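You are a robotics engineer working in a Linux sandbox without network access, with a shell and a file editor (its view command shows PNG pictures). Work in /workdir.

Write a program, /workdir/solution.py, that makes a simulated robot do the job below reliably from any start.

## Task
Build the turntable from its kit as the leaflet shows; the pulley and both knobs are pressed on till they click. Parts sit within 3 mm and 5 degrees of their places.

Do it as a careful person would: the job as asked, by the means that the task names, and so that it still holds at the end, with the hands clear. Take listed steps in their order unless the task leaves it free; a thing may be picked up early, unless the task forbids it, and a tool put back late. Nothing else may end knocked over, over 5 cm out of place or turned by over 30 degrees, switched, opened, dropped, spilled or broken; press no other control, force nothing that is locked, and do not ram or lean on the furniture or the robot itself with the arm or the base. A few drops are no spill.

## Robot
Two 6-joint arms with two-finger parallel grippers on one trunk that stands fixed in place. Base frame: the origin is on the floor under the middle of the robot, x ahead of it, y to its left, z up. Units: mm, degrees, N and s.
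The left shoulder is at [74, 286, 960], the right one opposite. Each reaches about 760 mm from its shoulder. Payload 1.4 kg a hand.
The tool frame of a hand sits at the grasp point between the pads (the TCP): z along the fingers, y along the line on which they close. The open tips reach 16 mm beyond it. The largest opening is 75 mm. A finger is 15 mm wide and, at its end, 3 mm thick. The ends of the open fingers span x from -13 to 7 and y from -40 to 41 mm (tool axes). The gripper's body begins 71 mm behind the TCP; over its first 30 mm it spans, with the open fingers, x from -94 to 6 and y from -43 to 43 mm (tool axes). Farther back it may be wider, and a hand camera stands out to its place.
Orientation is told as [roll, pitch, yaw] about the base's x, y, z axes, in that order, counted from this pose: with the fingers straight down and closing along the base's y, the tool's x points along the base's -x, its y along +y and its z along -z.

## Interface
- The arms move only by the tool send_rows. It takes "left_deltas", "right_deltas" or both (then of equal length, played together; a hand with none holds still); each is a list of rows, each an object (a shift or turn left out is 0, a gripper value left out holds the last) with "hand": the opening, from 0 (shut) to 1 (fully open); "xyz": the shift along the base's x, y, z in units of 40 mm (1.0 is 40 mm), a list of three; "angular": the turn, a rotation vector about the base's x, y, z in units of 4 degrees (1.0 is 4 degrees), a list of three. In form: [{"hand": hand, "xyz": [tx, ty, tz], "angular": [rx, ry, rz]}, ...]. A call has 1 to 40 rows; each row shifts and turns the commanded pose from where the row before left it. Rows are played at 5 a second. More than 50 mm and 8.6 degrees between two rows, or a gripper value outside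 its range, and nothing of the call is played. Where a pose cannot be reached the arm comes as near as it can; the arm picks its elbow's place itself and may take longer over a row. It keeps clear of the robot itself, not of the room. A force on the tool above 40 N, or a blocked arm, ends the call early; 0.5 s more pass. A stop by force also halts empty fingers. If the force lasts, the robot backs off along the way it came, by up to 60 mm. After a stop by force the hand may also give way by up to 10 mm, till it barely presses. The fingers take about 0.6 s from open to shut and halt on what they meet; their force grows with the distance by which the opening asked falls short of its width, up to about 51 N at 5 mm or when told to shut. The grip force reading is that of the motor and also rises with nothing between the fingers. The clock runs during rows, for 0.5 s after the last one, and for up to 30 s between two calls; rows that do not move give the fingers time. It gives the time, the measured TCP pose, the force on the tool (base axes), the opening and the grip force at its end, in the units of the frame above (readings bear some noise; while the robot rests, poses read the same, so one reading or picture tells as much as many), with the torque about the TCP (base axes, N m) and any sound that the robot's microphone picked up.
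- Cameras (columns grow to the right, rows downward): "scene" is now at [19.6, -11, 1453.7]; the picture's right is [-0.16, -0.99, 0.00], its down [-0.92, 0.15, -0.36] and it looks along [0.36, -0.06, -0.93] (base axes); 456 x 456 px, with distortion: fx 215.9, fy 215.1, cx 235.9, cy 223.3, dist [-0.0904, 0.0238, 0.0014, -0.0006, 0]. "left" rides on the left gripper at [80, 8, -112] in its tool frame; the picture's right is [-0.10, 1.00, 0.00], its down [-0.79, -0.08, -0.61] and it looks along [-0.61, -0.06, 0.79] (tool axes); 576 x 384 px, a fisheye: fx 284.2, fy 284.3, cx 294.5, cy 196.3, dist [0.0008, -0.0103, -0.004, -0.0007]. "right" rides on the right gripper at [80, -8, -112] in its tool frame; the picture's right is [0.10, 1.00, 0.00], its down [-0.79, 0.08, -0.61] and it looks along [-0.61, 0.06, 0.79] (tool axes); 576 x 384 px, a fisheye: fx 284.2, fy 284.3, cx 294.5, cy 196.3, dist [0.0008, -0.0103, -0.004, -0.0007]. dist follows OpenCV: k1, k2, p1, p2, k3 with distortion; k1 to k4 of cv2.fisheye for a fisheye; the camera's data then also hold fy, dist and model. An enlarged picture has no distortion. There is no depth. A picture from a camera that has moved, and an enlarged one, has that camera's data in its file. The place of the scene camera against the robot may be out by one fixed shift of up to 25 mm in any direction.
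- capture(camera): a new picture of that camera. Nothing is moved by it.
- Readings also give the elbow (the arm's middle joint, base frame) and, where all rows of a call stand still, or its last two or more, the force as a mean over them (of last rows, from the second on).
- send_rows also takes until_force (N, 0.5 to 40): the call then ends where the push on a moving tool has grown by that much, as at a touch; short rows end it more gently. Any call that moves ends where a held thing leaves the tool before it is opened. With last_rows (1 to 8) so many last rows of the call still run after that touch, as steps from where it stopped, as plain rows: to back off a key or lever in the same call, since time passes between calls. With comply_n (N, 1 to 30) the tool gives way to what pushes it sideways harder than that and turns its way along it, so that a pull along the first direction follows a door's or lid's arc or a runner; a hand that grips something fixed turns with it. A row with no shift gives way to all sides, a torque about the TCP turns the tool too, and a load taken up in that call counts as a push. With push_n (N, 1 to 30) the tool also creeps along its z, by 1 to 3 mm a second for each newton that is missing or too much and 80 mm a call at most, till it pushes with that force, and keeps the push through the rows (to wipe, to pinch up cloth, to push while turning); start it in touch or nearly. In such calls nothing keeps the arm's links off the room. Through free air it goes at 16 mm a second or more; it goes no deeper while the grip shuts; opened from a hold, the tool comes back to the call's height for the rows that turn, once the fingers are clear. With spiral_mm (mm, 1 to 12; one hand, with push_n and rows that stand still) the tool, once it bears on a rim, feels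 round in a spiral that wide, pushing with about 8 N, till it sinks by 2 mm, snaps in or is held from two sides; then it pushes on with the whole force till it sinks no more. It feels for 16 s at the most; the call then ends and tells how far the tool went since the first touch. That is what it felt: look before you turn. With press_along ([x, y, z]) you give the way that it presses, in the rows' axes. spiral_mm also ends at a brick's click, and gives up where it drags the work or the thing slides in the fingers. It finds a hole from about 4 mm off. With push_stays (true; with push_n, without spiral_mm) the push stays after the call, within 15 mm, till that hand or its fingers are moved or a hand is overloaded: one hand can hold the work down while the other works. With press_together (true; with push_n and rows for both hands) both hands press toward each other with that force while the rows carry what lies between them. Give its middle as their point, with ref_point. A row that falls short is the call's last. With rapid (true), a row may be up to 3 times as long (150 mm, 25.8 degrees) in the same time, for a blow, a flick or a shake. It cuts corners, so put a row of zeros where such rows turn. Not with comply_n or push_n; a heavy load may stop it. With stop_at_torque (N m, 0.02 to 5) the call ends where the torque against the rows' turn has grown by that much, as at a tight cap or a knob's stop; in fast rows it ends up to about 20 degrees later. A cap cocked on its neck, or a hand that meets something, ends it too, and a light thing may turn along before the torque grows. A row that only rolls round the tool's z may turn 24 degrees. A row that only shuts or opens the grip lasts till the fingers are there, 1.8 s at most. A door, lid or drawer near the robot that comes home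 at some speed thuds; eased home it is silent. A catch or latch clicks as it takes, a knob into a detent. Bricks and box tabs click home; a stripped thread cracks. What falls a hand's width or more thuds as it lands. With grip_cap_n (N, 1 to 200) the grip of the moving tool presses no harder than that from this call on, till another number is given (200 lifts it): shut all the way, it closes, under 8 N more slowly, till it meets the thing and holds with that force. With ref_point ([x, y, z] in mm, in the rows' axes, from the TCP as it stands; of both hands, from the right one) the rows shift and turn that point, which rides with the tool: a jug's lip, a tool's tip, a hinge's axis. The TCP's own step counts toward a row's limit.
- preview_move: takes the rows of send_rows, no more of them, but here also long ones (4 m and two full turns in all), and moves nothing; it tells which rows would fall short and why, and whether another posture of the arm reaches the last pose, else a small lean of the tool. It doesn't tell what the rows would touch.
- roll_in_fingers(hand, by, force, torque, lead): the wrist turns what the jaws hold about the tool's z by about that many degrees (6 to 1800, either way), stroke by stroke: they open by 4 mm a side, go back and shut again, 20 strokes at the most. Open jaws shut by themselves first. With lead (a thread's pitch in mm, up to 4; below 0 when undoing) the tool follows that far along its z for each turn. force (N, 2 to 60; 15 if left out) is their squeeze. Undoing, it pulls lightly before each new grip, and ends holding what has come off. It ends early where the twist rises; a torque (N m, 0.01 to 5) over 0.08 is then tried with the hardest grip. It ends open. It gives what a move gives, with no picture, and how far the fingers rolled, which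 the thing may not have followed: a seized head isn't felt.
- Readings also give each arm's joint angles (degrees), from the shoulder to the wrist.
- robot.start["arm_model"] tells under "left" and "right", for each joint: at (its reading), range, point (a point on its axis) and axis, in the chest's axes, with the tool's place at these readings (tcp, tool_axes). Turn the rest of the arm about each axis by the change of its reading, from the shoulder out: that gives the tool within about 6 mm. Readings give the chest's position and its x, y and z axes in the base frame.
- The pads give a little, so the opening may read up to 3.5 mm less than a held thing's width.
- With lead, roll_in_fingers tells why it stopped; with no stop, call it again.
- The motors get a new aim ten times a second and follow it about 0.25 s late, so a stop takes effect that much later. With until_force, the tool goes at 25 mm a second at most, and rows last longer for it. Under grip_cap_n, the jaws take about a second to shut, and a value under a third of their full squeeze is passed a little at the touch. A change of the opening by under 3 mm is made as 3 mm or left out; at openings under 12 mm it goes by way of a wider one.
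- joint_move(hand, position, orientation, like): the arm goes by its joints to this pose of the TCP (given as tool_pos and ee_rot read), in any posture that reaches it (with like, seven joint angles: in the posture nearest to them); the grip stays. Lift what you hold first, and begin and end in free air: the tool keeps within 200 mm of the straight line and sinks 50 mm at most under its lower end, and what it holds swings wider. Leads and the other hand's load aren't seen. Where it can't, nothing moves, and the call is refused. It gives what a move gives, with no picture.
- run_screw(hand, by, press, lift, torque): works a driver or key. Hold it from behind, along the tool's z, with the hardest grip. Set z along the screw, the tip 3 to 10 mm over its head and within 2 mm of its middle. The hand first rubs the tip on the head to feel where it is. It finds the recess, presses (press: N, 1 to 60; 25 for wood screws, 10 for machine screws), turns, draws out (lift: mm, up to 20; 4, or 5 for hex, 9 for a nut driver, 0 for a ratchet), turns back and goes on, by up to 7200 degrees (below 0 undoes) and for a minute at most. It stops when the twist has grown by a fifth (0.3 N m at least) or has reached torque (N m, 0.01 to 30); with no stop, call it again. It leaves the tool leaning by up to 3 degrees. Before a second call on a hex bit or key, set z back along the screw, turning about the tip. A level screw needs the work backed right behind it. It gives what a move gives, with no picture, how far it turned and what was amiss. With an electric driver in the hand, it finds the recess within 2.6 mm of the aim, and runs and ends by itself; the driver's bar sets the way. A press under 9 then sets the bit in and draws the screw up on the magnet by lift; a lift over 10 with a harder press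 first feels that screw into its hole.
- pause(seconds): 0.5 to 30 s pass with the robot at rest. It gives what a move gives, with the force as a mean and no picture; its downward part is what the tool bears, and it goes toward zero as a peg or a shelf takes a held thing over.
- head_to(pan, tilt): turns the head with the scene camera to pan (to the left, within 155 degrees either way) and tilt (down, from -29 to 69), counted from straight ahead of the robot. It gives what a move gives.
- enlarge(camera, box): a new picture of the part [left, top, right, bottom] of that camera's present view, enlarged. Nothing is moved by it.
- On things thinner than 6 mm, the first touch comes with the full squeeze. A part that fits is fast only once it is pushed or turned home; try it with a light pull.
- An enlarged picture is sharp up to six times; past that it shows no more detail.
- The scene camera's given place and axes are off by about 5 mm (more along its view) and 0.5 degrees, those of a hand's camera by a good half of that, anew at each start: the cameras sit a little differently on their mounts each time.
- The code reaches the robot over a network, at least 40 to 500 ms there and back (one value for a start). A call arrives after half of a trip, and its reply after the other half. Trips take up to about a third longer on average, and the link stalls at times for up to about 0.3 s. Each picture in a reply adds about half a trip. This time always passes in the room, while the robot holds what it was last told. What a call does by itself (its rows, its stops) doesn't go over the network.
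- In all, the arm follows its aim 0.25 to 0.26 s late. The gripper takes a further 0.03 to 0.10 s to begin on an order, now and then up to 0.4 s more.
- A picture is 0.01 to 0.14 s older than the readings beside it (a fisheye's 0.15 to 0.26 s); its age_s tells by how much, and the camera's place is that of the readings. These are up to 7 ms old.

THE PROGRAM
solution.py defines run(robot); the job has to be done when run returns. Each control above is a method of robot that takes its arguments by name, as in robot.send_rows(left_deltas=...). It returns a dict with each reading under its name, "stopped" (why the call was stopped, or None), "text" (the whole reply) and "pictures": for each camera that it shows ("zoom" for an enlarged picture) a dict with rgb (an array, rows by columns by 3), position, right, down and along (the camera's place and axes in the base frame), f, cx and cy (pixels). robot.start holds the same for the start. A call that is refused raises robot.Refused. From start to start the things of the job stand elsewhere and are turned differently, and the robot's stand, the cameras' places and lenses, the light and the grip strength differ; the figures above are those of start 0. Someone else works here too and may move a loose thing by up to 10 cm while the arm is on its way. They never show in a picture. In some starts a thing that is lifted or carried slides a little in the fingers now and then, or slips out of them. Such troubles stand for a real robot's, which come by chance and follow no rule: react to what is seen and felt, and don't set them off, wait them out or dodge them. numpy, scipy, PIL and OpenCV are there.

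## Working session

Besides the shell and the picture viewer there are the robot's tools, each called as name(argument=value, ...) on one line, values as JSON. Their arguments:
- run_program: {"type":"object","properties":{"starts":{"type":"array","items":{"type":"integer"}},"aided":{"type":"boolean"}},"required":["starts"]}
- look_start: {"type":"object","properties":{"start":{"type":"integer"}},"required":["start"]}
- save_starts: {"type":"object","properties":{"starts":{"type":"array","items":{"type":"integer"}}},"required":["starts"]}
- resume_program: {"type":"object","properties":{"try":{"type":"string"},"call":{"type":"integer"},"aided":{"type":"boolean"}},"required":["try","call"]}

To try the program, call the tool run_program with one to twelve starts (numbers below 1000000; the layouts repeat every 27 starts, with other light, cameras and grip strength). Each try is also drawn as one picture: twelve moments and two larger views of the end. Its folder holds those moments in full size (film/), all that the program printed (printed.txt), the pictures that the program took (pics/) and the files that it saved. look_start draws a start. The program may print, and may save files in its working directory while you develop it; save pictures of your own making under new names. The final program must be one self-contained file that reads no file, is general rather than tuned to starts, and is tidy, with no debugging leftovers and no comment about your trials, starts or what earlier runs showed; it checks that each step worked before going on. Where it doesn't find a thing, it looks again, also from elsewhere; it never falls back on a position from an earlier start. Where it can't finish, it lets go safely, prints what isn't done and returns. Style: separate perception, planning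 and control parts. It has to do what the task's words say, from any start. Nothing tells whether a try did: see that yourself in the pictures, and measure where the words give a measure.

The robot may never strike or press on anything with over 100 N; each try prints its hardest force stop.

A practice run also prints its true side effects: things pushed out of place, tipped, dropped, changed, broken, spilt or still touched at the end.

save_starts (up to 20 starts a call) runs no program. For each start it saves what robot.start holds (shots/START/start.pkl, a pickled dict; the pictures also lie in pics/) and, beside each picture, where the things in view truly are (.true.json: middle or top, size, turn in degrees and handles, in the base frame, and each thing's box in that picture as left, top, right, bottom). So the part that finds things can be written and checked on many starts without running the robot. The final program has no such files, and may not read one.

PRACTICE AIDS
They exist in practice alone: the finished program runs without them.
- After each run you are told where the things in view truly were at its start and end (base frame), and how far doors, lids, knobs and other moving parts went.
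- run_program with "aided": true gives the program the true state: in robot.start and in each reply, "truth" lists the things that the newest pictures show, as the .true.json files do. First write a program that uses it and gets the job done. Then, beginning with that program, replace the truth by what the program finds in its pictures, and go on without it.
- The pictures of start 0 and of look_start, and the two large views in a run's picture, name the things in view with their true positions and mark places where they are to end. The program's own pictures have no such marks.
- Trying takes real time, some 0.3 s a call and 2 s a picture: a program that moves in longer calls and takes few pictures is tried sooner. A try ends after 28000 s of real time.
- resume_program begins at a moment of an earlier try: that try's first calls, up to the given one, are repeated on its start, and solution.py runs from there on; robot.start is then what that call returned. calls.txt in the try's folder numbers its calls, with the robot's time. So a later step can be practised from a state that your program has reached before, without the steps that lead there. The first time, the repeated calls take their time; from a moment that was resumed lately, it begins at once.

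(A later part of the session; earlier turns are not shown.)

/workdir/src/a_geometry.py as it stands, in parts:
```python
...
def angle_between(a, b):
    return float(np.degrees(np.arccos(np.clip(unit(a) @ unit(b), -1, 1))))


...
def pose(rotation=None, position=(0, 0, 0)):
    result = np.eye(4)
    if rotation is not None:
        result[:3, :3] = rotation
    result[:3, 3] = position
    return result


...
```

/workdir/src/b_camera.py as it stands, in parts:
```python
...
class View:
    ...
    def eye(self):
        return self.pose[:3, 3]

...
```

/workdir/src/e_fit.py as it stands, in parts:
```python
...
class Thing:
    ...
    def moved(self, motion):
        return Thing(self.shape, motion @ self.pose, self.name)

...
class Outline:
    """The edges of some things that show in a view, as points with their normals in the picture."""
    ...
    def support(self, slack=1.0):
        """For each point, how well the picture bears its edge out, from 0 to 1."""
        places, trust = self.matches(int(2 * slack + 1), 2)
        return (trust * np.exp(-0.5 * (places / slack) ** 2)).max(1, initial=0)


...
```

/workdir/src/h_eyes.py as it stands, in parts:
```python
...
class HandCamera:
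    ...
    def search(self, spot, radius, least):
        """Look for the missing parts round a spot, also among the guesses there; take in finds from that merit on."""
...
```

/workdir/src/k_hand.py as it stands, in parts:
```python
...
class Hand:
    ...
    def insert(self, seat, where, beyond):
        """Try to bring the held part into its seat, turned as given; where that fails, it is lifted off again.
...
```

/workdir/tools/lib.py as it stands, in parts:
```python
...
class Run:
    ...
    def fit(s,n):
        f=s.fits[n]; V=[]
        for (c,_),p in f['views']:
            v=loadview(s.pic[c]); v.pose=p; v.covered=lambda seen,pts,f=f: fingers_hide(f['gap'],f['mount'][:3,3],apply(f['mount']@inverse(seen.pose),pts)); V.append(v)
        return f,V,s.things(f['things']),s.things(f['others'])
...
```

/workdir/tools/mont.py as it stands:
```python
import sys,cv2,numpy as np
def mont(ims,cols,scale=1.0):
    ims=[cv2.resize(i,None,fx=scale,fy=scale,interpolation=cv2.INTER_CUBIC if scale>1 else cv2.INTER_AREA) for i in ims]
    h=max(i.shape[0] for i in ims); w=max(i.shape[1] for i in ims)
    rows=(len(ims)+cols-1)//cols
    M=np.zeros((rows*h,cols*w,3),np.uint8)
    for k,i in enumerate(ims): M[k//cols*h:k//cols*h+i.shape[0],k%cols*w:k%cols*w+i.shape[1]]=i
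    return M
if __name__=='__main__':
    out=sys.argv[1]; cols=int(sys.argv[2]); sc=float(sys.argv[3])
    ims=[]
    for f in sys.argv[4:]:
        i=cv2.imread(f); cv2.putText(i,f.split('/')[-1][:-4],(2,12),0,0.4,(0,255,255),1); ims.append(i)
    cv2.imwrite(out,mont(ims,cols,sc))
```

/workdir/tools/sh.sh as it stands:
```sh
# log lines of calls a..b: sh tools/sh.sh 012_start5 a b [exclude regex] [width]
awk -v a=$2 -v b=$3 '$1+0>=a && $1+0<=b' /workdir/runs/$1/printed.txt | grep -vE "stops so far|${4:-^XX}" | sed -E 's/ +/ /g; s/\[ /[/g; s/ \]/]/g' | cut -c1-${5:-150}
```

```bash
cd /workdir && cat src/k_hand.py; cat tools/show.py
```

```text
# ============================================================================
# Control: what a hand can do
# ============================================================================

OFF_AXIS = 4.0      # a part that is seen this far off the axis of its seat isn't on it


class Hand:
    """An arm with its camera."""

    PARKED = np.array([55.0, 5, 96, 79, 0, 55])

    def __init__(self, robot, side, bench):
        self.robot, self.bench, self.arm = robot, bench, Arm(robot, side)
        self.camera = HandCamera(robot, self.arm, bench)
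        self.model = self.arm.model
        self.outward = np.sign(ARM_ROOTS[side][1])
        self.calibrated = False
        self.picked = None      # the hand's pose at its last grip, and the level on which the part then rested

    def travel(self, goal, gap=None):
        """Go to a pose. Where room gets short on the way down, stop and see where the hand truly is."""
        arm = self.arm
        load = apply(arm.held, arm.part.shape.hull) if arm.part else np.zeros((0, 3))
        finder = Pathfinder(self.model, min(arm.gap, gap or FULL_GAP), load, self.bench.obstacles(arm.part))
        path = finder.across(arm.hand, goal)
        for daring in range(2, 12):
            stop = finder.next_stop(arm.hand, path[-1], goal, daring)
            arm.follow(path + straight(path[-1], stop, 20), gap if stop is goal or not gap else finder.gap)
            if stop is goal:
                break
            path = [stop]
            self.locate()
        if norm((arm.hand - goal)[:3, 3]) > 15:
            raise Setback(f"the {arm.side} hand didn't get where it was to go")

    def locate(self):
        """See where the hand truly is. Where that fails, the arm has to be tied to the board anew."""
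        if self.camera.locate() < LOCATED and self.calibrated and self.camera.locate(12000, 6) < LOCATED:
            self.calibrated = False
            raise Setback(f"the {self.arm.side} camera has lost the board")

    def park(self):
        """Take the arm aside, out of the scene camera's view and the other arm's way."""
        goal = self.model.hand_at(self.PARKED * (self.outward, 1, 1, 1, 1, self.outward))
        if norm((self.arm.hand - goal)[:3, 3]) < 20:
            return
        if self.bench.trunk:
            self.travel(goal)
        else:
            self.arm.follow(swing(self.model, self.arm.hand, goal))

    def withdraw(self):
        """Get the hand clear of whatever it is at."""
        arm = self.arm
        if not arm.part and arm.gap < 10:
            arm.let_go(arm.gap + 14)
        bottom = arm.part.bottom if arm.part else arm.hand[2, 3] - 17
        if bottom < ABOVE_PARTS:
            arm.rise_to(arm.hand[2, 3] + min(ABOVE_PARTS - bottom, 55))

    def calibrate(self):
        """Learn the camera's and the arm's errors from high over the board."""
        for bearing in (-20, 0, -35):
            self.model.forget()
            scores = []
            for doubt, lean, roll, reach in ((4, 14, 0, 430), (1, 22, 50, 440), (0, 18, -50, 400)):
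                heading = turn(Z, self.outward * (bearing + roll / 4))
                rotation = heading @ turn(Y, -lean) @ turn(Z, -self.outward * roll) @ FINGERS_DOWN
                self.travel(pose(rotation, (*(self.model.root + reach * heading[:, 0])[:2], 170)), FULL_GAP)
                if doubt:
                    self.camera.calibrate(doubt)
                scores.append(self.camera.locate(12000))
            self.calibrated = min(scores) > 0.33
            if self.calibrated:
                return
        raise Setback(f"the {self.arm.side} camera can't make out the board")

    def approach(self, part, leg):
        """Go over a part and look at it closely; returns whether it is there."""
        self.travel(vantage(self.model, self.camera.mount, part, leg.grip, self.bench), self._opening(part, leg))
        self.locate()
        return self.camera.inspect(part)

    def pick(self, part, leg):
        arm = self.arm
        self.travel(shifted(part.pose @ leg.grip, HOVER * Z), self._opening(part, leg))
        for step in range(6):
            self.locate()
            if not (self.camera.track(part) or self.camera.is_hidden(part)):
                raise Setback(f"the {part.name} is no longer where it was")
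            if step == 5 or norm((part.pose @ leg.grip - arm.hand)[:3, 3]) < 1.1 + 0.15 * step:
                break
            arm.go(part.pose @ leg.grip, 6)
        arm.grip(part, leg.pinched, leg.width)
        self.picked = arm.hand, part.bottom
        arm.go(shifted(arm.hand, LIFT * Z), 8)
        self._check_load()

    def former_place(self):
        """Where the held part can be put back, however it has shifted: the hand goes as it did to pick it."""
        hand, level = self.picked
        part = Thing(self.arm.part.shape, hand @ self.arm.held)
        return shifted(part.pose, max(level - part.bottom, 0) * Z)

    def carry(self, where):
        self.travel(where @ inverse(self.arm.held))
        self._look_at_load()

    def set_down(self, where):
        """Lower the held part onto the board and let go of it; returns whether it is then seen there."""
        arm, part = self.arm, self.arm.part
        arm.go(shifted(where, 3 * Z) @ inverse(arm.held), 5)
        self._look_at_load()
        for excess in (1.5, 3.5):
            if self._lower(where, where[2, 3] - excess) < where[2, 3] + 0.8:
                break
        self.release(part)
        self.locate()
        part.seen_from = self.camera.wide.eye
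        return self.camera.inspect(part)

    def set_down_here(self):
        """Lower the held part onto whatever is below it, and let go of it."""
        arm, height = self.arm, np.inf
        while arm.hand[2, 3] < height - 2:
            height = arm.hand[2, 3]
            arm.go(shifted(arm.hand, -7 * Z), 4, touching=True)
        self.release(arm.part)

    def release(self, part):
        arm = self.arm
        arm.ease_off()
        arm.let_go(opening_for(arm.hand, arm.width, self.bench.obstacles(part), 16))
        arm.rise_to(part.top + 26)

    def insert(self, seat, where, beyond):
        """Try to bring the held part into its seat, turned as given; where that fails, it is lifted off again.

        It is aimed that far beyond where the camera sees the seat.
        """
        arm, part = self.arm, self.arm.part
        self.robot.clicked = False
        home = self.camera.find_seat(seat)
        if home is None:
            raise Setback("the plinth is no longer where it was")
        away = unit((home[:3, 3] - self.camera.wide.eye) * (1, 1, 0))
        home = shifted(home @ inverse(self.bench.place_of(seat)) @ where, beyond * away)
        above = shifted(home, (seat.entry - seat.home + 2.5) * Z)
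        if (self._line_up(above) and self._engage(seat, home) and self._slide_home(seat, home)) or self.robot.clicked:
            return True
        arm.ease_off()
        arm.go(shifted(arm.hand, max(seat.entry + 8 - part.bottom, 5) * Z), 5, touching=True)
        return False

    def check_fit(self, part, where, leeway):
        """Whether a part that was let go is seen to sit as given; None if that can't be told."""
        scores = []
        for _ in range(2):
            part.pose = where
            self.locate()
            score, found = self.camera.measure_fitted(part)
            if score > 0.5:
                part.pose, miss = found.pose, (found.pose - where)[:3, 3]
                return norm(miss[:2]) < 5 and miss[2] < leeway and angle_of(part.pose @ inverse(where)) < 4.5
            scores.append(score)
            self.arm.rise_to(self.arm.hand[2, 3] + 35)
        return None if max(scores) > 0.25 else False

    def _opening(self, part, leg):
        return opening_for(part.pose @ leg.grip, leg.width, self.bench.obstacles(part), 28)

    def _look_at_load(self):
        self.locate()
        return self.camera.measure_held()

    def _check_load(self):
        if not (self._look_at_load() or self._look_at_load()):
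            raise Setback(f"the {self.arm.part.name} can't be made out in the fingers")

    def _line_up(self, where):
        """Bring the held part to a pose; returns whether it got near that without shifting in the fingers."""
        arm, held = self.arm, self.arm.held
        for step in range(4):
            arm.go(where @ inverse(arm.held), 5)
            self._check_load()
            miss, turned = norm(self._miss(where)), angle_of(arm.part.pose @ inverse(where))
            if arm.has_slid(held) or (miss < 0.8 + 0.2 * step and turned < 1):
                break
        return miss < 3 and turned < 3 and not arm.has_slid(held)

    def _miss(self, where):
        return (self.arm.part.pose - where)[:3, 3] * (1, 1, 0)

    def _lower(self, where, height, stir=0.0, look=True):
        """Aim the held part at a pose, but with its foot at the height; returns the height that it gets to."""
        arm = self.arm
        arm.go(shifted(where, (height - where[2, 3]) * Z) @ inverse(arm.held), 3, stir, touching=True)
        if look:
            self._look_at_load()
        return arm.part.pose[2, 3]

    def _engage(self, seat, home):
        """Get the part onto its pin or into its hole. Where it meets the rim, it is slid along that."""
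        arm, offset = self.arm, np.zeros(3)
        host_is_firm = seat.host != "tone arm"
        for stir in (0, 0, 0, 1.5, 2, 2.5) if host_is_firm else (0, 0):
            held, aim = arm.held, min(arm.part.pose[2, 3], seat.entry) - 5.5
            height = self._lower(shifted(home, offset), aim, stir)
            if height < seat.entry - (4 if height < aim + 3.2 else 6):
                return norm(self._miss(home)) < OFF_AXIS
            if norm(self._miss(home)) > 6 or norm((arm.held - held)[:3, 3]) > 2:
                break
            offset -= host_is_firm * self._miss(home)
        return False

    def _slide_home(self, seat, home):
        """Lower the part till it stops, and press it on from there; returns whether it is home."""
        part, shy = self.arm.part, home
        if seat.passes:
            shy = shifted(home, 2 * unit((home - self.bench.fitted[seat.passes].pose)[:3, 3] * (1, 1, 0)))
        heights = np.linspace(part.pose[2, 3], seat.home - 4.5, int((part.pose[2, 3] - seat.home) / 9) + 3)
        for aim in heights[1:]:
            if self._lower(shy, aim, look=False) > aim + 4 or self.robot.clicked:
                break
        for force in (4, 8, 12, 15, None):
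            self._look_at_load()
            rest = part.pose[2, 3] - seat.home
            astray = norm(self._miss(home)) > 1.5 * OFF_AXIS or angle_of(part.pose @ inverse(home)) > 4.5
            if self.robot.clicked or astray:
                break
            if rest < (5 if seat.clicks else 0.8 + 0.09 * (force or 20)):
                return not seat.clicks or self._click(home) or self._holds_fast(seat, home)
            if force:
                self._press(shifted(shy, max(rest - 5, 0) * Z), force, 1.5)
        return self.robot.clicked

    def _press(self, where, force, stir=0.0):
        self.arm.go(self.model.pushing(where @ inverse(self.arm.held), where[:3, 3], force), 5, stir, touching=True)

    def _click(self, home):
        """Press harder and harder; returns whether the part was heard to click."""
        for force in range(6, 32, 4):
            if self.robot.clicked or self.arm.stopped or self.arm.force[2] > 26:
                break
            self._press(home, force)
        return self.robot.clicked

    def _holds_fast(self, seat, home):
        """Whether the held part stays home under a light pull; a click can go unheard."""
        hand = home @ inverse(self.arm.held)
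        self.arm.go(hand, 6, touching=True)
        self.arm.go(shifted(hand, 9 * Z), 3, touching=True)
        fast = self.camera.height_over(seat) < 2.2
        self.arm.go(hand, 3, touching=True)
        return fast
import sys; sys.path.insert(0,'/workdir/tools')
from lib import *
ims=[]; S=int(sys.argv[1])
for a in sys.argv[2:]:
    if '_' in a: r=Run(a); continue
    im=r.im(int(a[1:])) if a[0]=='c' else r.draw(int(a[1:]),0) if a[0]=='w' else r.draw(int(a))
    if a[0]=='c': cv2.putText(im,a,(4,22),0,.8,(255,255,0),2)
    k=S/max(im.shape[:2]); im=cv2.resize(im,None,fx=k,fy=k,interpolation=cv2.INTER_AREA); o=np.zeros((S,S,3),np.uint8); o[:im.shape[0],:im.shape[1]]=im[:S,:S]; ims.append(o)
save('a',mont(ims,min(len(ims),1700//S)))
```

```bash
cd /workdir && python tools/show.py 400 026_start121 181 353 876 888 && grep -n "survey" runs/026_start121/printed.txt | grep -o "^[0-9]*: *[0-9]* \|bearing \[[^;]*" | head -14 | tr '\n' ' '; sh tools/sh.sh 026_start119 35 130 'mount|plinth|survey|loc' 110 | head -24;  grep -n "survey" runs/026_start119/printed.txt | grep -o "^[0-9]*: *[0-9]* \|bearing \[[^;]*" | head -8 | tr '\n' ' '
```

```text
2:  14  bearing [-201  -59   11] t73 0.52 MISSING [] 24:  57  bearing [-201  -61   11] t73 0.57 38:  82  bearing [-201  -61   11] t73 0.54 MISSING [] 50: 103  bearing [-201  -61   11] t73 0.56 MISSING [] 62: 123  bearing [-201  133   11] t73 0.48 MISSING [] 75: 145  381: 510  601: 773  650: 838   35 85 leg bearing left [27.2 -0. 22.2] ax[-65. 0.] lean 7 cost 8.2 b 0 0.1s
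 40 104 track True #168 0.50/427 [-221.8 33.8 14.4] t69.0 free [-221.8 33.8 14.4] t69.0
 40 104 kinds bearing 0.32 idler 0.17
 40 104 inspect True #18 0.10,0.43,0.29,0.29,0.43,0.42,0.07,0.09,0.43,0.43,0.11,0.12,0.05,0.04,0.05,0.04,0.04,
 40 104 leg bearing left [26. -0. 24.5] ax[-60. 0.] lean 9 cost 6.0 b 0 0.1s
 43 114 track False #171 0.31/319 [-221.8 33.8 14.4] t69.0 free [-222.3 33.5 13.7] t68.6
 43 114 SETBACK the bearing is no longer where it was
 57 126 leg bearing right [27.2 -0. 22.2] ax[-65. 0.] lean 6 cost 8.1 b 0 0.1s
 61 160 track True #330 0.52/426 [-222.4 33.4 14.4] t67.9 free [-222.4 33.4 14.4] t67.9
 61 160 kinds bearing 0.32 pulley 0.18
 61 160 inspect True #174 0.14,0.35,0.44,0.44,0.25,0.25,0.19,0.21,0.09,0.10,0.16,0.15,0.12,0.16,0.05,0.06,0.05
 61 160 leg bearing right [24.6 -0. 26.7] ax[-55. 0.] lean 13 cost 5.8 b 0 0.1s
 64 169 track True #333 0.47/426 [-221.6 33.4 15.5] t70.5 free [-221.6 33.4 15.5] t70.5
 67 172 track True #336 0.43/426 [-221.1 33.3 15.5] t71.3 free [-221.1 33.3 15.5] t71.3
 69 176 SETBACK the fingers didn't close on the bearing
 86 216 SEARCH [-206.9 33.3 0.] 0s bearing [-181 109 15] t2 0.80 MISSING []
 86 216 leg bearing left [-0. -0. 38.] ax[0. 0.] lean 2 cost 4.0 b 0 0.2s
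 89 226 track True #342 0.81,0.76/304 [-180.9 107.6 0.] t0.0 free [-181.2 108.1 0.8] t0.5
 89 226 kinds bearing 0.61 idler 0.12
 89 226 inspect True #341 0.81,0.81,0.76/304 bearing [-180.9 107.6 0.] t0.0
 89 226 leg bearing left [-0. -0. 38.] ax[0. 0.] lean 0 cost 3.4 b 0 0.2s
 92 229 track True #346 0.84,0.78/310 [-180.9 107.6 0.] t0.0 free [-181.2 108. 0.6] t0.5
 95 231 track True #350 0.86,0.82/312 [-180.9 107.7 0.] t0.0 free [-181.2 108.1 0.4] t0.5
 98 233 track True #354 0.87,0.81/314 [-180.9 107.8 0.] t0.0 free [-181.1 108.1 0.5] t0.4
2:  14  bearing [-201   29   11] t72 0.45 MISSING [] 24:  57  bearing [-204   33   10] t71 0.46 MISSING [] 38:  83  259: 347  557: 703  
```

View /workdir/v/a.png

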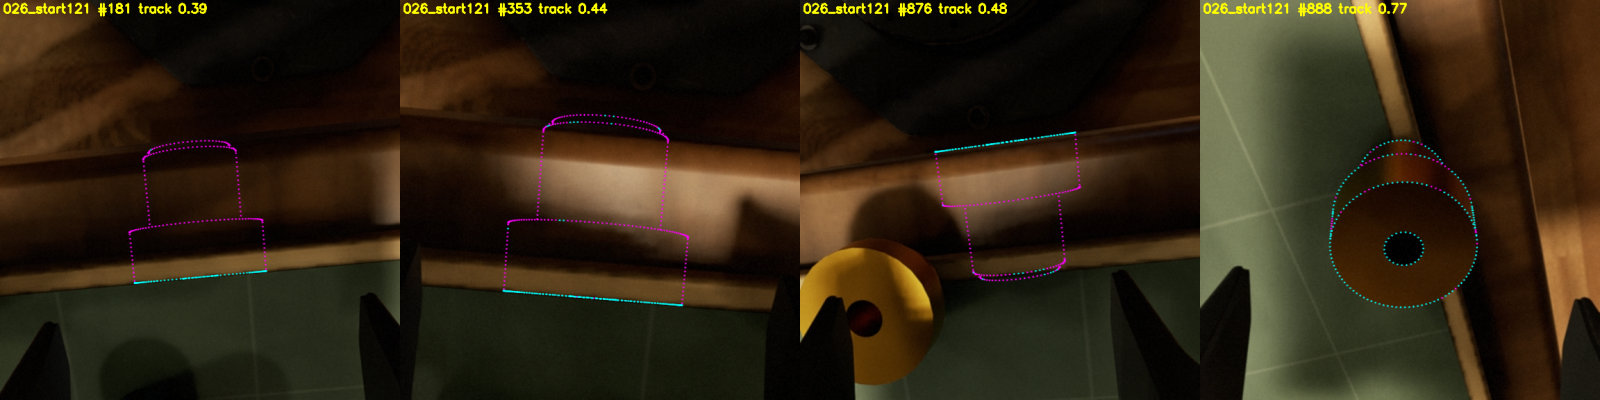

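```bash
cd /workdir && sed -n 50,177p src/e_fit.py
```

```text
            keep = np.flatnonzero(view.holds(pixels, 3) & (rays @ view.pose[:3, 2] > 0.53) & ~grazing)
            if thing.shape.radius > 150:
                keep = keep[np.unique(np.floor(pixels[keep] / (0.7 * step)) @ (1, 1e4), return_index=True)[1]]
            for other in [*things, *others]:
                if other is not thing and len(keep):
                    keep = keep[~other.hides(view.eye, points[keep], -0.3)]
            if view.covered is not None and len(keep):
                keep = keep[~view.covered(view, points[keep])]
            columns.append((points[keep], tangents[keep], thin[keep]))
        self.view = view
        self.points, tangents, self.thin = (np.concatenate(column) for column in zip(*columns))
        self.pixels = view.project(self.points)
        self.normals = unit(view.project(self.points + 0.05 * tangents) - self.pixels)[:, ::-1] * (1, -1)

    def slopes(self, pivot):
        """How far each edge moves across itself for a shift (mm) and a turn (degrees) about the pivot."""
        shift = np.stack([((self.view.project(self.points + 0.01 * axis) - self.pixels) * self.normals).sum(1)
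                          for axis in (X, Y, Z)], 1) / 0.01
        return np.hstack([shift, np.radians(np.cross(self.points - pivot, shift))])

    def matches(self, reach, count):
        """The strongest edges of the picture across each point: their offsets and how sure they are."""
        offsets = np.arange(-reach - 1, reach + 2)
        pixels = self.pixels[:, None] + offsets[None, :, None] * self.normals[:, None]
        power = self.view.edge_strength(pixels, self.normals[:, None])
        if self.thin.any():
            power[self.thin] = self.view.edge_strength(pixels[self.thin], self.normals[self.thin, None], True)
        level = np.sqrt(power * self.view.holds(pixels, 1))
        before, here, after = level[:, :-2], level[:, 1:-1], level[:, 2:]
        peaks = np.where((here > before) & (here >= after), here, 0)
        places = offsets[1:-1] + 0.5 * (after - before) / np.maximum(2 * here - before - after, 1e-6)
        best = np.argsort(-peaks, axis=1)[:, :count]
        peaks, places = np.take_along_axis(peaks, best, 1), np.take_along_axis(places, best, 1)
        return np.where(peaks > 0, places, 0), peaks ** 2 / (peaks ** 2 + 1)

    def support(self, slack=1.0):
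        """For each point, how well the picture bears its edge out, from 0 to 1."""
        places, trust = self.matches(int(2 * slack + 1), 2)
        return (trust * np.exp(-0.5 * (places / slack) ** 2)).max(1, initial=0)


def spread(shift, tilt, lift=None, spin=None, axes=np.eye(3)):
    """How far a pose may be off (mm, degrees); lift and spin are along and about the third of the axes."""
    sizes = [shift, shift, shift if lift is None else lift, tilt, tilt, tilt if spin is None else spin]
    return np.kron(np.eye(2), axes) * sizes


def across(doubt, ray):
    """The doubt without any shift along the ray."""
    return np.vstack([doubt[:3] - np.outer(ray, ray) @ doubt[:3], doubt[3:]])


class Fit:
    """The rigid motion of some things that makes their edges meet those of the views best."""

    ALIKE = 10      # so many neighbouring edge points err alike, and count as one

    def __init__(self, views, things, doubt, others=(), pivot=None, tries=1500, step=5.0, slack=1.0):
        self.pivot = things[0].middle if pivot is None else pivot
        self.motion, self.score, self.count, self.error = np.eye(4), 0.0, 0, doubt @ doubt.T
        state = np.zeros(doubt.shape[1])
        for stage in range(0 if tries else 1, 4):
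            self.outlines = [Outline(view, [t.moved(self.motion) for t in things], others, step) for view in views]
            self.count = sum(len(o.points) for o in self.outlines)
            if self.count < 8:
                return
            if stage == 3:
                break
            slopes = [o.slopes(apply(self.motion, self.pivot)) @ doubt for o in self.outlines]
            sways = [np.linalg.norm(s, axis=1) for s in slopes]
            if stage == 0:
                found = [o.matches(int(np.clip(2.5 * np.median(s) if len(s) else 0, 5, 70)), 7)
                         for o, s in zip(self.outlines, sways)]
            else:
                found = [o.matches(7 if stage == 1 else 3, 3) for o in self.outlines]
            slopes, sways = np.vstack(slopes), np.concatenate(sways)
            places, trust = (np.vstack(column) for column in zip(*found))
            places = places + (slopes @ state)[:, None]
            if stage == 0:
                state = self._search(slopes, places, trust, np.maximum(0.16 * sways, 1.2), tries)
            else:
                widths = (2.4, 1.7, 1.2, 1.2) if stage == 1 else (1.2, 0.9, 0.8, 0.8)
                state, firmness = self._settle(state, slopes, places, trust, np.outer(widths, np.ones(len(sways))))
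                self.error = doubt @ np.linalg.inv(firmness) @ doubt.T
            self.motion = twist(doubt @ state, self.pivot)
        self.support = np.concatenate([o.support(slack) for o in self.outlines])
        self.score = float(self.support.mean())

    def _search(self, slopes, places, trust, width, tries):
        """Try many motions on a part of the edges, and settle the most promising of them."""
        some = np.arange(len(slopes))[::max(1, len(slopes) // 300)]
        states = np.random.default_rng(0).normal(size=(tries, slopes.shape[1]))
        states *= np.linspace(0, 1.7, tries)[:, None] ** 0.5
        grid = np.arange(-72, 73, dtype=np.float32)
        gaps = (grid - places[some, :, None].astype(np.float32)) / width[some, None, None].astype(np.float32)
        table = (trust[some, :, None] / (1 + gaps * gaps)).max(1)
        cells = np.clip(np.rint(states @ slopes[some].T) + 72, 0, 144).astype(int)
        merits = table[np.arange(len(some)), cells].mean(1)
        widths = [np.maximum(width * share, 1.0) for share in (1.3, 1, 1, 0.7, 0.5, 0.35, 0.25, 0.17, 0.1)]
        best, best_merit = None, -np.inf
        for _ in range(5):
            first = states[np.argmax(merits)]
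            merits[np.median(np.abs((states - first) @ slopes[some[::6]].T) / width[some[::6]], axis=1) < 1] = -1
            state = self._settle(first, slopes[some], places[some], trust[some], [w[some] for w in widths])[0]
            gaps = (places - (slopes @ state)[:, None]) / np.maximum(0.25 * width, 1.0)[:, None]
            merit = (trust * np.exp(-0.5 * gaps ** 2)).max(1).mean() - 0.002 * state @ state
            if merit > best_merit:
                best, best_merit = state, merit
        return best

    @staticmethod
    def _settle(state, slopes, places, trust, widths):
        """Least squares with soft matches that are narrowed step by step."""
        for width in widths:
            gaps = places - (slopes @ state)[:, None]
            shares = trust * np.exp(-0.5 * (gaps / width[:, None]) ** 2)
            shares = shares / (Fit.ALIKE * (shares.sum(1) + 0.25) * (0.7 * width) ** 2)[:, None]
            firmness = slopes.T @ (slopes * shares.sum(1)[:, None]) + np.eye(len(state))
            state = state + np.linalg.solve(firmness, slopes.T @ (shares * gaps).sum(1) - state)
        return state, firmness


def locate_camera(views, things, doubt, pivot, **options):
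    """Correct the pose of views from one camera by things whose places are known."""
    fit = Fit(views, things, doubt, pivot=pivot, **options)
    for view in views:
        view.pose = inverse(fit.motion) @ view.pose
    return fit
```

```bash
cd /workdir && cat > tools/t_iso.py <<'EOF'
import sys,re; sys.path.insert(0,'/workdir/tools')
from lib import *
D=sorted(d for p in sys.argv[2:] for d in glob.glob(f'/workdir/runs/{p}_*') if os.path.isdir(d)); R=[]
for d in D[int(sys.argv[1])::2]:
    r=Run(d.split('/')[-1]); L=open(d+'/printed.txt').read().split('\n')
    for i,l in enumerate(L):
        m=re.search(r'track (True|False) #(\d+) ([\d.,]+)',l)
        if not m: continue
        S=[float(x) for x in m[3].split(',')]; n=int(m[2])+int(np.argmax(S))
        if 'inspect' not in r.fits[n]['stack']: continue
        f,V,T,O=r.fit(n); T=[t.moved(f['motion']) for t in T]; os_=[Outline(v,T,O,5) for v in V]
        s=np.concatenate([o.support(1.5) for o in os_]); N=np.vstack([o.normals for o in os_])
        if len(s)<8: continue
        w=np.linalg.eigvals(np.linalg.solve(N.T@N+np.eye(2),N.T@(N*s[:,None]))).real
        k=re.search(r'kinds\s+(MISTAKEN)?\s*(\w+) ([\d.]+)',L[i+1])
        nxt=[x for x in L[i+1:i+30] if 'SETBACK' in x or ' grip ' in x]
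        R.append((d.split('/')[-1],n,T[0].name,m[1],f['score'],w.min(),w.max(),float(k[3]) if k else -1,angle_between(T[0].pose[:3,2],Z),'ok' if nxt and ' grip ' in nxt[0] else 'BAD'))
pickle.dump(R,open(f'/tmp/iso{sys.argv[1]}.pkl','wb'))
EOF
export OMP_NUM_THREADS=1; (python tools/t_iso.py 0 020 021 023 024 025 026 &  python tools/t_iso.py 1 020 021 023 024 025 026; wait); python - <<'EOF'
import pickle,numpy as np
R=[r for k in (0,1) for r in pickle.load(open(f'/tmp/iso{k}.pkl','rb')) if r[3]=='True']
print(len(R))
for r in sorted(R,key=lambda r:r[5])[:26]: print(r[0][:3]+r[0][9:].rjust(4),r[1],r[2],*['%.2f'%x for x in r[4:8]],'t%.0f'%r[8],r[9])
print()
for r in sorted([r for r in R if r[7]>=0 and r[5]>0.25],key=lambda r:r[7])[:10]: print(r[0][:3]+r[0][9:].rjust(4),r[1],r[2],*['%.2f'%x for x in r[4:8]],'t%.0f'%r[8],r[9])
EOF
```

```text
1106
025 101 1047 knob 0.56 0.00 0.68 0.42 t66 BAD
025  88 406 bearing 0.49 0.01 0.62 0.45 t87 BAD
025  88 718 bearing 0.48 0.01 0.63 0.41 t80 BAD
026 119 168 bearing 0.50 0.01 0.66 0.32 t69 BAD
025 101 2162 knob 0.57 0.02 0.72 0.45 t73 BAD
025 101 1679 knob 0.55 0.02 0.69 0.50 t94 BAD
026 103 212 spindle 0.61 0.02 0.71 -1.00 t4 BAD
025 101 2404 knob 0.52 0.02 0.65 0.21 t85 BAD
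026 121 529 bearing 0.45 0.02 0.59 0.19 t74 BAD
024  83 589 knob 0.49 0.03 0.61 0.19 t158 BAD
026 121 180 bearing 0.43 0.03 0.57 0.19 t75 BAD
026 119 330 bearing 0.52 0.03 0.69 0.32 t68 BAD
025  88 1122 bearing 0.45 0.03 0.56 0.29 t64 BAD
026 121 875 bearing 0.49 0.04 0.64 0.24 t92 BAD
026 121 350 bearing 0.47 0.04 0.62 0.20 t76 BAD
025 100 510 spindle 0.72 0.04 0.77 -1.00 t2 ok
026 121 699 bearing 0.45 0.04 0.59 0.18 t76 BAD
026 103 208 spindle 0.75 0.05 0.79 -1.00 t3 BAD
025 100 506 spindle 0.77 0.06 0.81 -1.00 t1 ok
026 107 141 bearing 0.57 0.09 0.69 0.30 t65 BAD
025 101 1944 knob 0.56 0.14 0.66 0.36 t107 BAD
023  77 835 weight 0.40 0.15 0.45 0.17 t94 BAD
025 101 1487 knob 0.54 0.18 0.64 0.47 t77 BAD
025  88 962 bearing 0.41 0.19 0.47 0.21 t90 BAD
025 101 1579 knob 0.58 0.20 0.68 0.41 t87 BAD
024  83 499 knob 0.55 0.20 0.65 0.28 t165 BAD

025  95 161 bearing 0.92 0.90 0.90 0.24 t70 ok
025 101 2316 knob 0.67 0.66 0.69 0.26 t91 BAD
025  98 212 motor 0.74 0.69 0.78 0.27 t0 ok
025  97 549 motor 0.73 0.71 0.75 0.27 t91 ok
025 101 941 knob 0.79 0.75 0.82 0.28 t86 ok
025  97 461 motor 0.75 0.71 0.78 0.28 t90 ok
025 100 284 motor 0.76 0.75 0.76 0.29 t90 ok
025  98 233 motor 0.76 0.70 0.80 0.29 t0 ok
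025  97 95 motor 0.77 0.70 0.81 0.30 t0 ok
025  97 343 motor 0.75 0.72 0.76 0.30 t90 ok
```

```bash
cd /workdir && python - <<'EOF'
import pickle,numpy as np
R=[r for k in (0,1) for r in pickle.load(open(f'/tmp/iso{k}.pkl','rb')) if r[3]=='True']
for r in sorted(R,key=lambda r:r[5])[26:56]: print(r[0][:3]+r[0][9:].rjust(4),r[1],r[2],*['%.2f'%x for x in r[4:8]],'t%.0f'%r[8],r[9],end=' | ')
print()
for k in sorted({r[2] for r in R}): print(k,np.sort([r[5] for r in R if r[2]==k and r[9]=='ok'])[:5].round(2),end='; ')
EOF
echo; sh tools/sh.sh 026_start103 112 222 'mount|plinth|survey|loc' 120 | head -40
```

```text
023  77 707 weight 0.46 0.20 0.50 0.18 t95 BAD | 025 101 1856 knob 0.60 0.28 0.68 0.49 t30 BAD | 026 119 1079 tone arm 0.55 0.37 0.60 -1.00 t1 ok | 023  71 679 rest 0.72 0.38 0.85 -1.00 t0 ok | 024  94 923 tone arm 0.57 0.39 0.63 -1.00 t1 ok | 024  86 563 tone arm 0.52 0.39 0.55 -1.00 t1 ok | 023  81 696 tone arm 0.55 0.39 0.60 -1.00 t1 ok | 024  83 1002 weight 0.62 0.40 0.79 0.58 t0 ok | 026 102 700 tone arm 0.57 0.40 0.61 -1.00 t1 ok | 023  81 735 weight 0.49 0.41 0.55 0.44 t1 ok | 024  84 839 weight 0.60 0.41 0.76 0.57 t0 ok | 026 108 584 weight 0.53 0.42 0.62 0.48 t1 ok | 021  56 1188 weight 0.59 0.42 0.73 0.53 t0 ok | 026 122 720 tone arm 0.54 0.42 0.58 -1.00 t1 ok | 024  94 905 tone arm 0.56 0.43 0.60 -1.00 t1 ok | 021  57 875 weight 0.63 0.44 0.80 0.59 t0 ok | 023  71 684 rest 0.76 0.44 0.87 -1.00 t0 ok | 025  97 255 motor 0.48 0.45 0.51 0.39 t90 ok | 025  99 609 rest 0.66 0.45 0.74 -1.00 t0 ok | 026 108 545 tone arm 0.61 0.45 0.65 -1.00 t1 ok | 020  54 581 weight 0.55 0.46 0.62 0.49 t0 ok | 026 121 1751 weight 0.54 0.47 0.60 0.46 t0 ok | 026 119 1293 weight 0.58 0.47 0.65 0.52 t0 ok | 024  93 935 weight 0.57 0.48 0.66 0.52 t1 ok | 025 100 1145 tone arm 0.60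 0.48 0.64 -1.00 t1 ok | 023  75 149 spindle 0.52 0.48 0.54 -1.00 t106 BAD | 026 102 755 weight 0.59 0.48 0.67 0.55 t0 ok | 026 121 1682 tone arm 0.58 0.49 0.61 -1.00 t1 ok | 026 122 800 weight 0.64 0.50 0.76 0.61 t0 ok | 023  77 859 weight 0.61 0.50 0.69 0.57 t0 ok | 
bearing [0.66 0.67 0.67 0.7  0.71]; idler [0.7  0.7  0.72 0.72 0.74]; knob [0.58 0.58 0.61 0.61 0.63]; mat [0.68 0.69 0.73 0.74 0.75]; motor [0.45 0.51 0.54 0.54 0.55]; pillar [0.51 0.54 0.58 0.58 0.58]; platter [0.69 0.7  0.71 0.71 0.71]; pulley [0.55 0.58 0.58 0.6  0.61]; rest [0.38 0.44 0.45 0.52 0.53]; ring [0.53 0.58 0.6  0.61 0.64]; spindle [0.04 0.06 0.5  0.52 0.54]; tone arm [0.37 0.39 0.39 0.39 0.4 ]; weight [0.4  0.41 0.41 0.42 0.42]; 
 116 157 check motor True #121 0.68/338 [0. -0.2 0.1] 0.4
 116 157 leg spindle right [24.5 -0. 62.1] ax[-25. 0.] lean 29 cost 5.2 b 0 0.2s
 119 162 inspect False #124 0.14,0.30,0.31,0.14,0.14,0.18,0.18/113 spindle [152.6 -94.3 0.3] t4.2
 119 162 SETBACK the spindle isn't where it was seen
 133 174 leg spindle right [37. -0. 6.] ax[-100. 0.] lean 29 cost 21.6 b 2 11.7s
 138 211 track True #143 0.71,0.65/258 [-188.3 -162.3 19.8] t104.6 free [-187.6 -161.6 18.3] t105.0
 138 211 inspect True #135 0.10,0.70,0.58,0.58,0.20,0.20,0.69,0.70,0.71,0.65/258 spindle [-188.3 -162.3 19.8] t104.6
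 138 211 leg spindle right [35.8 -0. -0.3] ax[-110. 0.] lean 28 cost 21.5 b 2 0.1s
 145 217 track True #151 0.75,0.62/229 [-186.9 -161.9 18.1] t104.6 free [-186.9 -161.9 18.1] t104.6
 148 219 track False #155 0.14,0.14/209 [-186.9 -161.9 18.1] t104.6 free [-186.7 -161.2 18.4] t104.7
 148 219 SETBACK the spindle is no longer where it was
 162 229 leg spindle right [36.6 -0.9 11.3] ax[-93.7 1.1] lean 40 cost 14.7 b 2 12.3s
 167 263 track True #169 0.76,0.72/273 [-189.3 -149.5 19.8] t104.6 free [-188.3 -148.5 17.8] t105.0
 167 263 inspect True #161 0.08,0.76,0.62,0.62,0.24,0.24,0.76,0.76,0.76,0.72/273 spindle [-189.3 -149.5 19.8] t104.6
 167 263 leg spindle right [36.8 -0.5 10.9] ax[-94.3 1.4] lean 33 cost 14.7 b 2 1.2s
 174 270 track True #177 0.72,0.67/252 [-189.2 -149.7 19.5] t104.0 free [-188.5 -149.2 18.3] t104.5
 177 272 track True #181 0.69,0.65/282 [-189.3 -149.8 19.6] t104.3 free [-188.6 -149.3 18.5] t104.6
 178 274 grip 5.8 57.4 [37.7 -0.8 10.4] ax[-94.1 1.2]
 181 275 held #185 0.73,0.74,0.73/322 [36.8 0.4 11.3] ax[-93.8 -0.2] at [-189.4 -148.5 41.5] t104.6
 181 275 next [-0.2 -340.8 19.6] t104.0 lean 10 False 0.1s
 186 283 held #192 0.62,0.62,0.61,0.62/328 [36.9 0.6 11.5] ax[-93.4 -0.9] at [-0.1 -341.3 30.4] t103.8
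 189 285 held #198 0.60,0.60/328 [37.1 0.6 11.1] ax[-93.4 -0.9] at [-0.2 -341.6 23.4] t103.8
 192 286 held #202 0.62,0.62/330 [37.6 0.5 10.4] ax[-93.3 -1.] at [0.4 -341.5 19.4] t103.7
 192 286 lower to -1.5 at [0.6 -0.7 -0.2] [-0.3 0.2 -0.5] F [-0.2 1. 1.] 
 197 291 track True #208 0.75/84 [2.5 -379. -29.4] t2.8 free [2.5 -379. -29.4] t2.8
 197 291 inspect True #206 0.77,0.65,0.75/84 spindle [2.5 -379. -29.4] t2.8
 197 291 leg spindle right [-3.8 0. 53.3] ax[5. 0.] lean 6 cost 2.5 b 0 0.1s
 200 294 track True #212 0.61/86 [3. -382.2 -32.] t3.6 free [3. -382.2 -32.] t3.6
 200 294 inspect True #211 0.62,0.61/86 spindle [3. -382.2 -32.] t3.6
 200 294 leg spindle right [-4.5 0. 61.3] ax[5. 0.] lean 7 cost 2.6 b 0 0.2s
 203 296 track True #215 0.59/86 [3.9 -382.4 -32.] t4.7 free [3.9 -382.4 -32.] t4.7
 206 298 track True #218 0.65/87 [1.8 -383.1 -31.7] t4.2 free [1.8 -383.1 -31.7] t4.2
 209 300 track True #221 0.62/88 [3.8 -383.4 -31.3] t5.9 free [3.8 -383.4 -31.3] t5.9
 212 301 track True #224 0.64/87 [2.7 -383.3 -31.4] t5.7 free [2.7 -383.3 -31.4] t5.7
 215 303 track True #227 0.66/88 [2.5 -383.6 -31.2] t5.6 free [2.5 -383.6 -31.2] t5.6
 217 306 SETBACK the fingers didn't close on the spindle
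```

```bash
cd /workdir && sed "s/if 'inspect' not in r.fits/if 'inspect' in r.fits/; s#/tmp/iso#/tmp/isp#" tools/t_iso.py > /tmp/t_isp.py; export OMP_NUM_THREADS=1; (python /tmp/t_isp.py 0 020 021 023 024 025 026 &  python /tmp/t_isp.py 1 020 021 023 024 025 026; wait); python - <<'EOF'
import pickle,numpy as np
R=[r for k in (0,1) for r in pickle.load(open(f'/tmp/isp{k}.pkl','rb')) if r[3]=='True']
print(len(R))
for r in sorted(R,key=lambda r:r[5])[:36]: print(r[0][:3]+r[0][9:].rjust(4),r[1],r[2],*['%.2f'%x for x in r[4:6]],'t%.0f'%r[8],r[9],end=' | ')
print()
for k in sorted({r[2] for r in R}): print(k,np.sort([r[5] for r in R if r[2]==k and r[9]=='ok'])[:5].round(2),end='; ')
EOF
echo; sh tools/sh.sh 026_start95 118 160 'mount|plinth|survey' 130 | head -30; sh tools/sh.sh 026_start121 812 905 'mount|plinth|survey|loc|kinds|inspect' 110 | head -40
```

```text
2620
025 101 1683 knob 0.55 0.01 t90 BAD | 025 101 1055 knob 0.58 0.01 t65 BAD | 025  88 409 bearing 0.49 0.01 t87 BAD | 025  88 412 bearing 0.49 0.01 t88 BAD | 025 100 519 spindle 0.51 0.01 t3 ok | 025 100 513 spindle 0.59 0.01 t2 ok | 025 101 1068 knob 0.53 0.01 t53 BAD | 025 101 1072 knob 0.53 0.01 t49 BAD | 025  88 416 bearing 0.49 0.01 t88 BAD | 025 101 1687 knob 0.55 0.02 t87 BAD | 026 103 215 spindle 0.59 0.02 t5 BAD | 025 101 1059 knob 0.53 0.02 t62 BAD | 025 100 516 spindle 0.51 0.02 t2 ok | 026 121 353 bearing 0.44 0.02 t75 BAD | 026 119 333 bearing 0.47 0.04 t70 BAD | 026 121 357 bearing 0.36 0.04 t73 BAD | 026 119 336 bearing 0.43 0.06 t71 BAD | 025 101 1958 knob 0.52 0.07 t120 BAD | 025 101 1955 knob 0.54 0.09 t114 BAD | 025 101 1951 knob 0.51 0.11 t110 BAD | 025 101 1582 knob 0.58 0.13 t88 BAD | 025 101 1586 knob 0.58 0.16 t88 BAD | 025 101 1589 knob 0.58 0.17 t89 BAD | 021  56 71 motor 0.30 0.17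 t0 ok | 026 103 221 spindle 0.62 0.20 t6 BAD | 025 101 1064 knob 0.57 0.22 t58 BAD | 026 119 1087 tone arm 0.45 0.27 t0 ok | 025 100 1063 rest 0.69 0.29 t0 ok | 024  86 571 tone arm 0.43 0.29 t0 ok | 026 119 1354 ring 0.36 0.30 t0 ok | 024  94 931 tone arm 0.48 0.30 t0 ok | 026 108 553 tone arm 0.51 0.32 t0 ok | 021  60 702 tone arm 0.40 0.32 t0 ok | 023  81 704 tone arm 0.48 0.32 t0 ok | 026 122 728 tone arm 0.45 0.33 t0 ok | 023  81 747 weight 0.39 0.33 t0 ok | 
bearing [0.67 0.67 0.67 0.67 0.68]; idler [0.37 0.61 0.62 0.63 0.63]; knob [0.36 0.41 0.45 0.49 0.51]; mat [0.38 0.54 0.6  0.61 0.62]; motor [0.17 0.49 0.49 0.49 0.5 ]; pillar [0.48 0.48 0.51 0.51 0.51]; platter [0.64 0.65 0.65 0.66 0.66]; pulley [0.52 0.54 0.54 0.54 0.54]; rest [0.29 0.34 0.35 0.37 0.37]; ring [0.3  0.38 0.41 0.44 0.46]; spindle [0.01 0.01 0.02 0.48 0.5 ]; tone arm [0.27 0.29 0.3  0.32 0.32]; weight [0.33 0.34 0.34 0.35 0.37]; 
 120 196 loc #114 0.53,0.53/841 [-139.1 -108.8 96.] d [0.2 3.1 -2.7] 0.4 F [-0.1 0.1 0.2] gap 35.1
 121 196 track True #117 0.81,0.79/262 [-136.4 -116.1 0.] t0.0 free [-136.2 -116.6 -0.4] t0.4
 121 196 inspect True #116 0.81,0.81,0.79/262 spindle [-136.4 -116.1 0.] t0.0
 121 196 leg spindle left [18.6 -0. 49.4] ax[-25. 0.] lean 25 cost 2.1 b 0 0.3s
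 123 199 loc #119 0.53,0.53/738 [-137.7 -111.9 64.7] d [0.7 0.4 -0.2] 0.1 F [0.2 0. 0.4] gap 35.1
 124 199 track True #121 0.81,0.79/268 [-136.4 -116.5 0.] t0.0 free [-136.2 -116.9 -0.3] t0.5
 126 202 loc #123 0.53,0.53/665 [-137.8 -113.7 53.2] d [-0. -0.3 -0.2] 0.1 F [-0.7 0.7 1.3] gap 35.1
 127 202 track True #125 0.81,0.80/270 [-136.2 -116.6 0.] t0.0 free [-136.1 -117. -0.2] t0.2
 128 204 grip 5.9 54.5 [19.5 0.1 49.6] ax[-24.9 -0.1]
 130 206 loc #127 0.57,0.57/844 [-137.3 -114.4 76.7] d [0. 0.4 -0.5] 0.0 F [-0.4 -0.5 -1.3] gap 5.5
 131 206 held #129 0.21,0.24,0.21,0.20,0.20,0.21,0.24/271 [19.5 0.1 49.6] ax[-24.9 -0.1] at [-135.9 -117. 23.5] t0.1
 132 206 loc #136 0.57,0.57/844 [-137.3 -114.3 76.7] d [0. 0. -0.] 0.0 F [-0.4 -0.5 -1.3] gap 5.5
 133 206 held #138 0.21,0.24,0.21,0.19,0.21,0.25/295 [19.5 0.1 49.6] ax[-24.9 -0.1] at [-135.8 -117. 23.4] t0.1
 133 206 SETBACK the spindle can't be made out in the fingers
 133 206 next [-0.2 244.2 0.] t0.0 lean 25 False 5.7s
 136 222 loc #144 0.55,0.55/576 [0. 241.8 76.6] d [0.9 -2.4 0.5] 0.3 F [-1.7 0. 7.1] gap 5.5
 137 224 SETBACK the left hand didn't get where it was to go
 140 232 loc #146 0.57,0.57/823 [-136.7 -110.9 73.9] d [1.5 0.9 -0.3] 0.3 F [-0.4 0.4 2.5] gap 5.5
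 142 234 loc #148 0.57,0.57/860 [-133.3 -117.8 70.8] d [0.5 -0.1 0.7] 0.2 F [-0.2 -0.4 3.1] gap 5.5
 143 234 held #150 0.27,0.28,0.33,0.32,0.21,0.31,0.31,0.17/259 [19.5 0.1 49.6] ax[-24.9 -0.1] at [-130.4 -121.4 17.7] t1.7
 145 236 loc #158 0.57,0.57/775 [-134.4 -119.8 58.9] d [-0.3 -0.5 -0.] 0.1 F [0.6 -0.6 4.3] gap 5.5
 146 236 held #160 0.23,0.30,0.30,0.21,0.20,0.32,0.32,0.17/217 [19.5 0.1 49.6] ax[-24.9 -0.1] at [-132. -123.6 5.8] t1.4
 148 239 loc #168 0.57,0.57/715 [-138. -116.2 51.5] d [-1.3 -1. 0.1] 0.2 F [-1.3 0.7 2.4] gap 5.5
 149 239 held #170 0.21,0.22,0.28,0.18,0.18,0.30,0.15,0.18/201 [19.5 0.1 49.6] ax[-24.9 -0.1] at [-136.3 -119.4 -1.7] t0.4
 149 239 lower to -1.5 at [-0.1 -2.7 -1.7] [-0.4 -0.1 -0.] F [-1.3 0.7 2.4] 
 153 245 loc #178 0.53,0.53/806 [-143.3 -108.9 85.7] d [-0.6 0.4 -0.9] 0.1 F [-1.1 1. -0.2] gap 22.6
 154 245 inspect False #180 0.14,0.08,0.10,0.10,0.10,0.13,0.14/261 spindle [-137.7 -118.1 -2.7] t0.3
 814 1267 track True #1738 0.73,0.70/381 [-166.4 -421.7 0.] t0.0 free [-166.2 -421.9 -0.7] t0.7
 814 1267 leg weight right [-1.7 -0. 29.4] ax[5. 0.] lean 5 cost 0.9 b 0 0.1s
 817 1270 track True #1742 0.69,0.69/504 [-165.8 -421.9 0.] t0.0 free [-165.8 -421.9 -0.1] t0.8
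 820 1272 track True #1746 0.70,0.57/495 [-165.8 -421.8 -1.1] t0.2 free [-165.8 -421.8 -1.1] t0.2
 821 1274 grip 29.3 52.9 [-2.1 -0. 30.3] ax[5. 0.1]
 822 1276 !! stopped in row 6 (right hand): the held thing left the tool; the commanded 
 823 1278 SETBACK the weight slipped out of the fingers
 838 1287 leg weight right [6.8 -0. 28.3] ax[-20. 0.] lean 19 cost 3.4 b 0 0.1s
 841 1297 track True #1751 0.54,0.53/351 [-165.5 -421.8 0.] t0.0 free [-165.3 -421.7 -0.4] t0.2
 841 1297 leg weight right [6.8 -0. 28.3] ax[-20. 0.] lean 20 cost 2.8 b 0 0.1s
 844 1300 track True #1755 0.57,0.56/496 [-165.6 -422.2 0.] t0.0 free [-165.4 -422.1 -0.3] t0.4
 847 1303 track True #1759 0.61,0.55/497 [-165.1 -421.7 0.] t0.0 free [-164.8 -421.5 -0.5] t0.3
 848 1305 grip 29.0 53.3 [5.7 -0.1 27.1] ax[-20.2 0.2]
 849 1307 !! stopped in row 6 (right hand): the held thing left the tool; the commanded 
 850 1309 SETBACK the weight slipped out of the fingers
 865 1318 leg weight right [-8.5 0. 27.6] ax[25. 0.] lean 25 cost 6.4 b 0 0.1s
 868 1329 track True #1764 0.77,0.75/281 [-166.7 -421.5 0.] t0.0 free [-166.8 -421.4 -0.4] t0.9
 868 1329 leg weight right [-8.5 0. 27.6] ax[25. 0.] lean 25 cost 5.8 b 0 0.1s
 871 1332 track True #1768 0.79,0.72/405 [-166.8 -421.5 0.] t0.0 free [-166.7 -421.4 -0.6] t0.8
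 874 1334 track True #1772 0.77,0.70/406 [-166.7 -421.4 -0.5] t0.6 free [-166.7 -421.4 -0.5] t0.6
 875 1336 grip 29.0 52.8 [-9.3 0. 27.8] ax[24.3 -0.1]
 876 1338 !! stopped in row 7 (right hand): the held thing left the tool; the commanded 
 877 1340 SETBACK the weight slipped out of the fingers
 892 1350 leg weight right [14.1 0. 23.6] ax[-45. 0.] lean 44 cost 11.8 b 1 4.4s
 895 1366 track True #1777 0.67,0.64/353 [-162.3 -421.1 0.] t0.0 free [-162.1 -420.9 0.2] t0.9
 895 1366 leg weight right [14.1 0. 23.6] ax[-45. 0.] lean 45 cost 11.3 b 1 0.1s
 898 1369 track True #1781 0.67,0.65/501 [-163.1 -421.6 0.8] t0.0 free [-162.9 -421.4 0.8] t0.5
 901 1372 track True #1785 0.65,0.60/503 [-163.6 -421.9 0.9] t0.0 free [-163.4 -421.6 1.] t0.7
 902 1374 grip 29.3 53.3 [14.7 -0.1 23.7] ax[-45.4 0.2]
 905 1376 held #1789 0.69,0.69/437 [13.8 0.1 24.2] ax[-44.7 0.] at [-163.1 -420.9 25.5] t0.4
 905 1376 next [14.2 23.4 85.] t0.0 lean 45 True 0.0s
```

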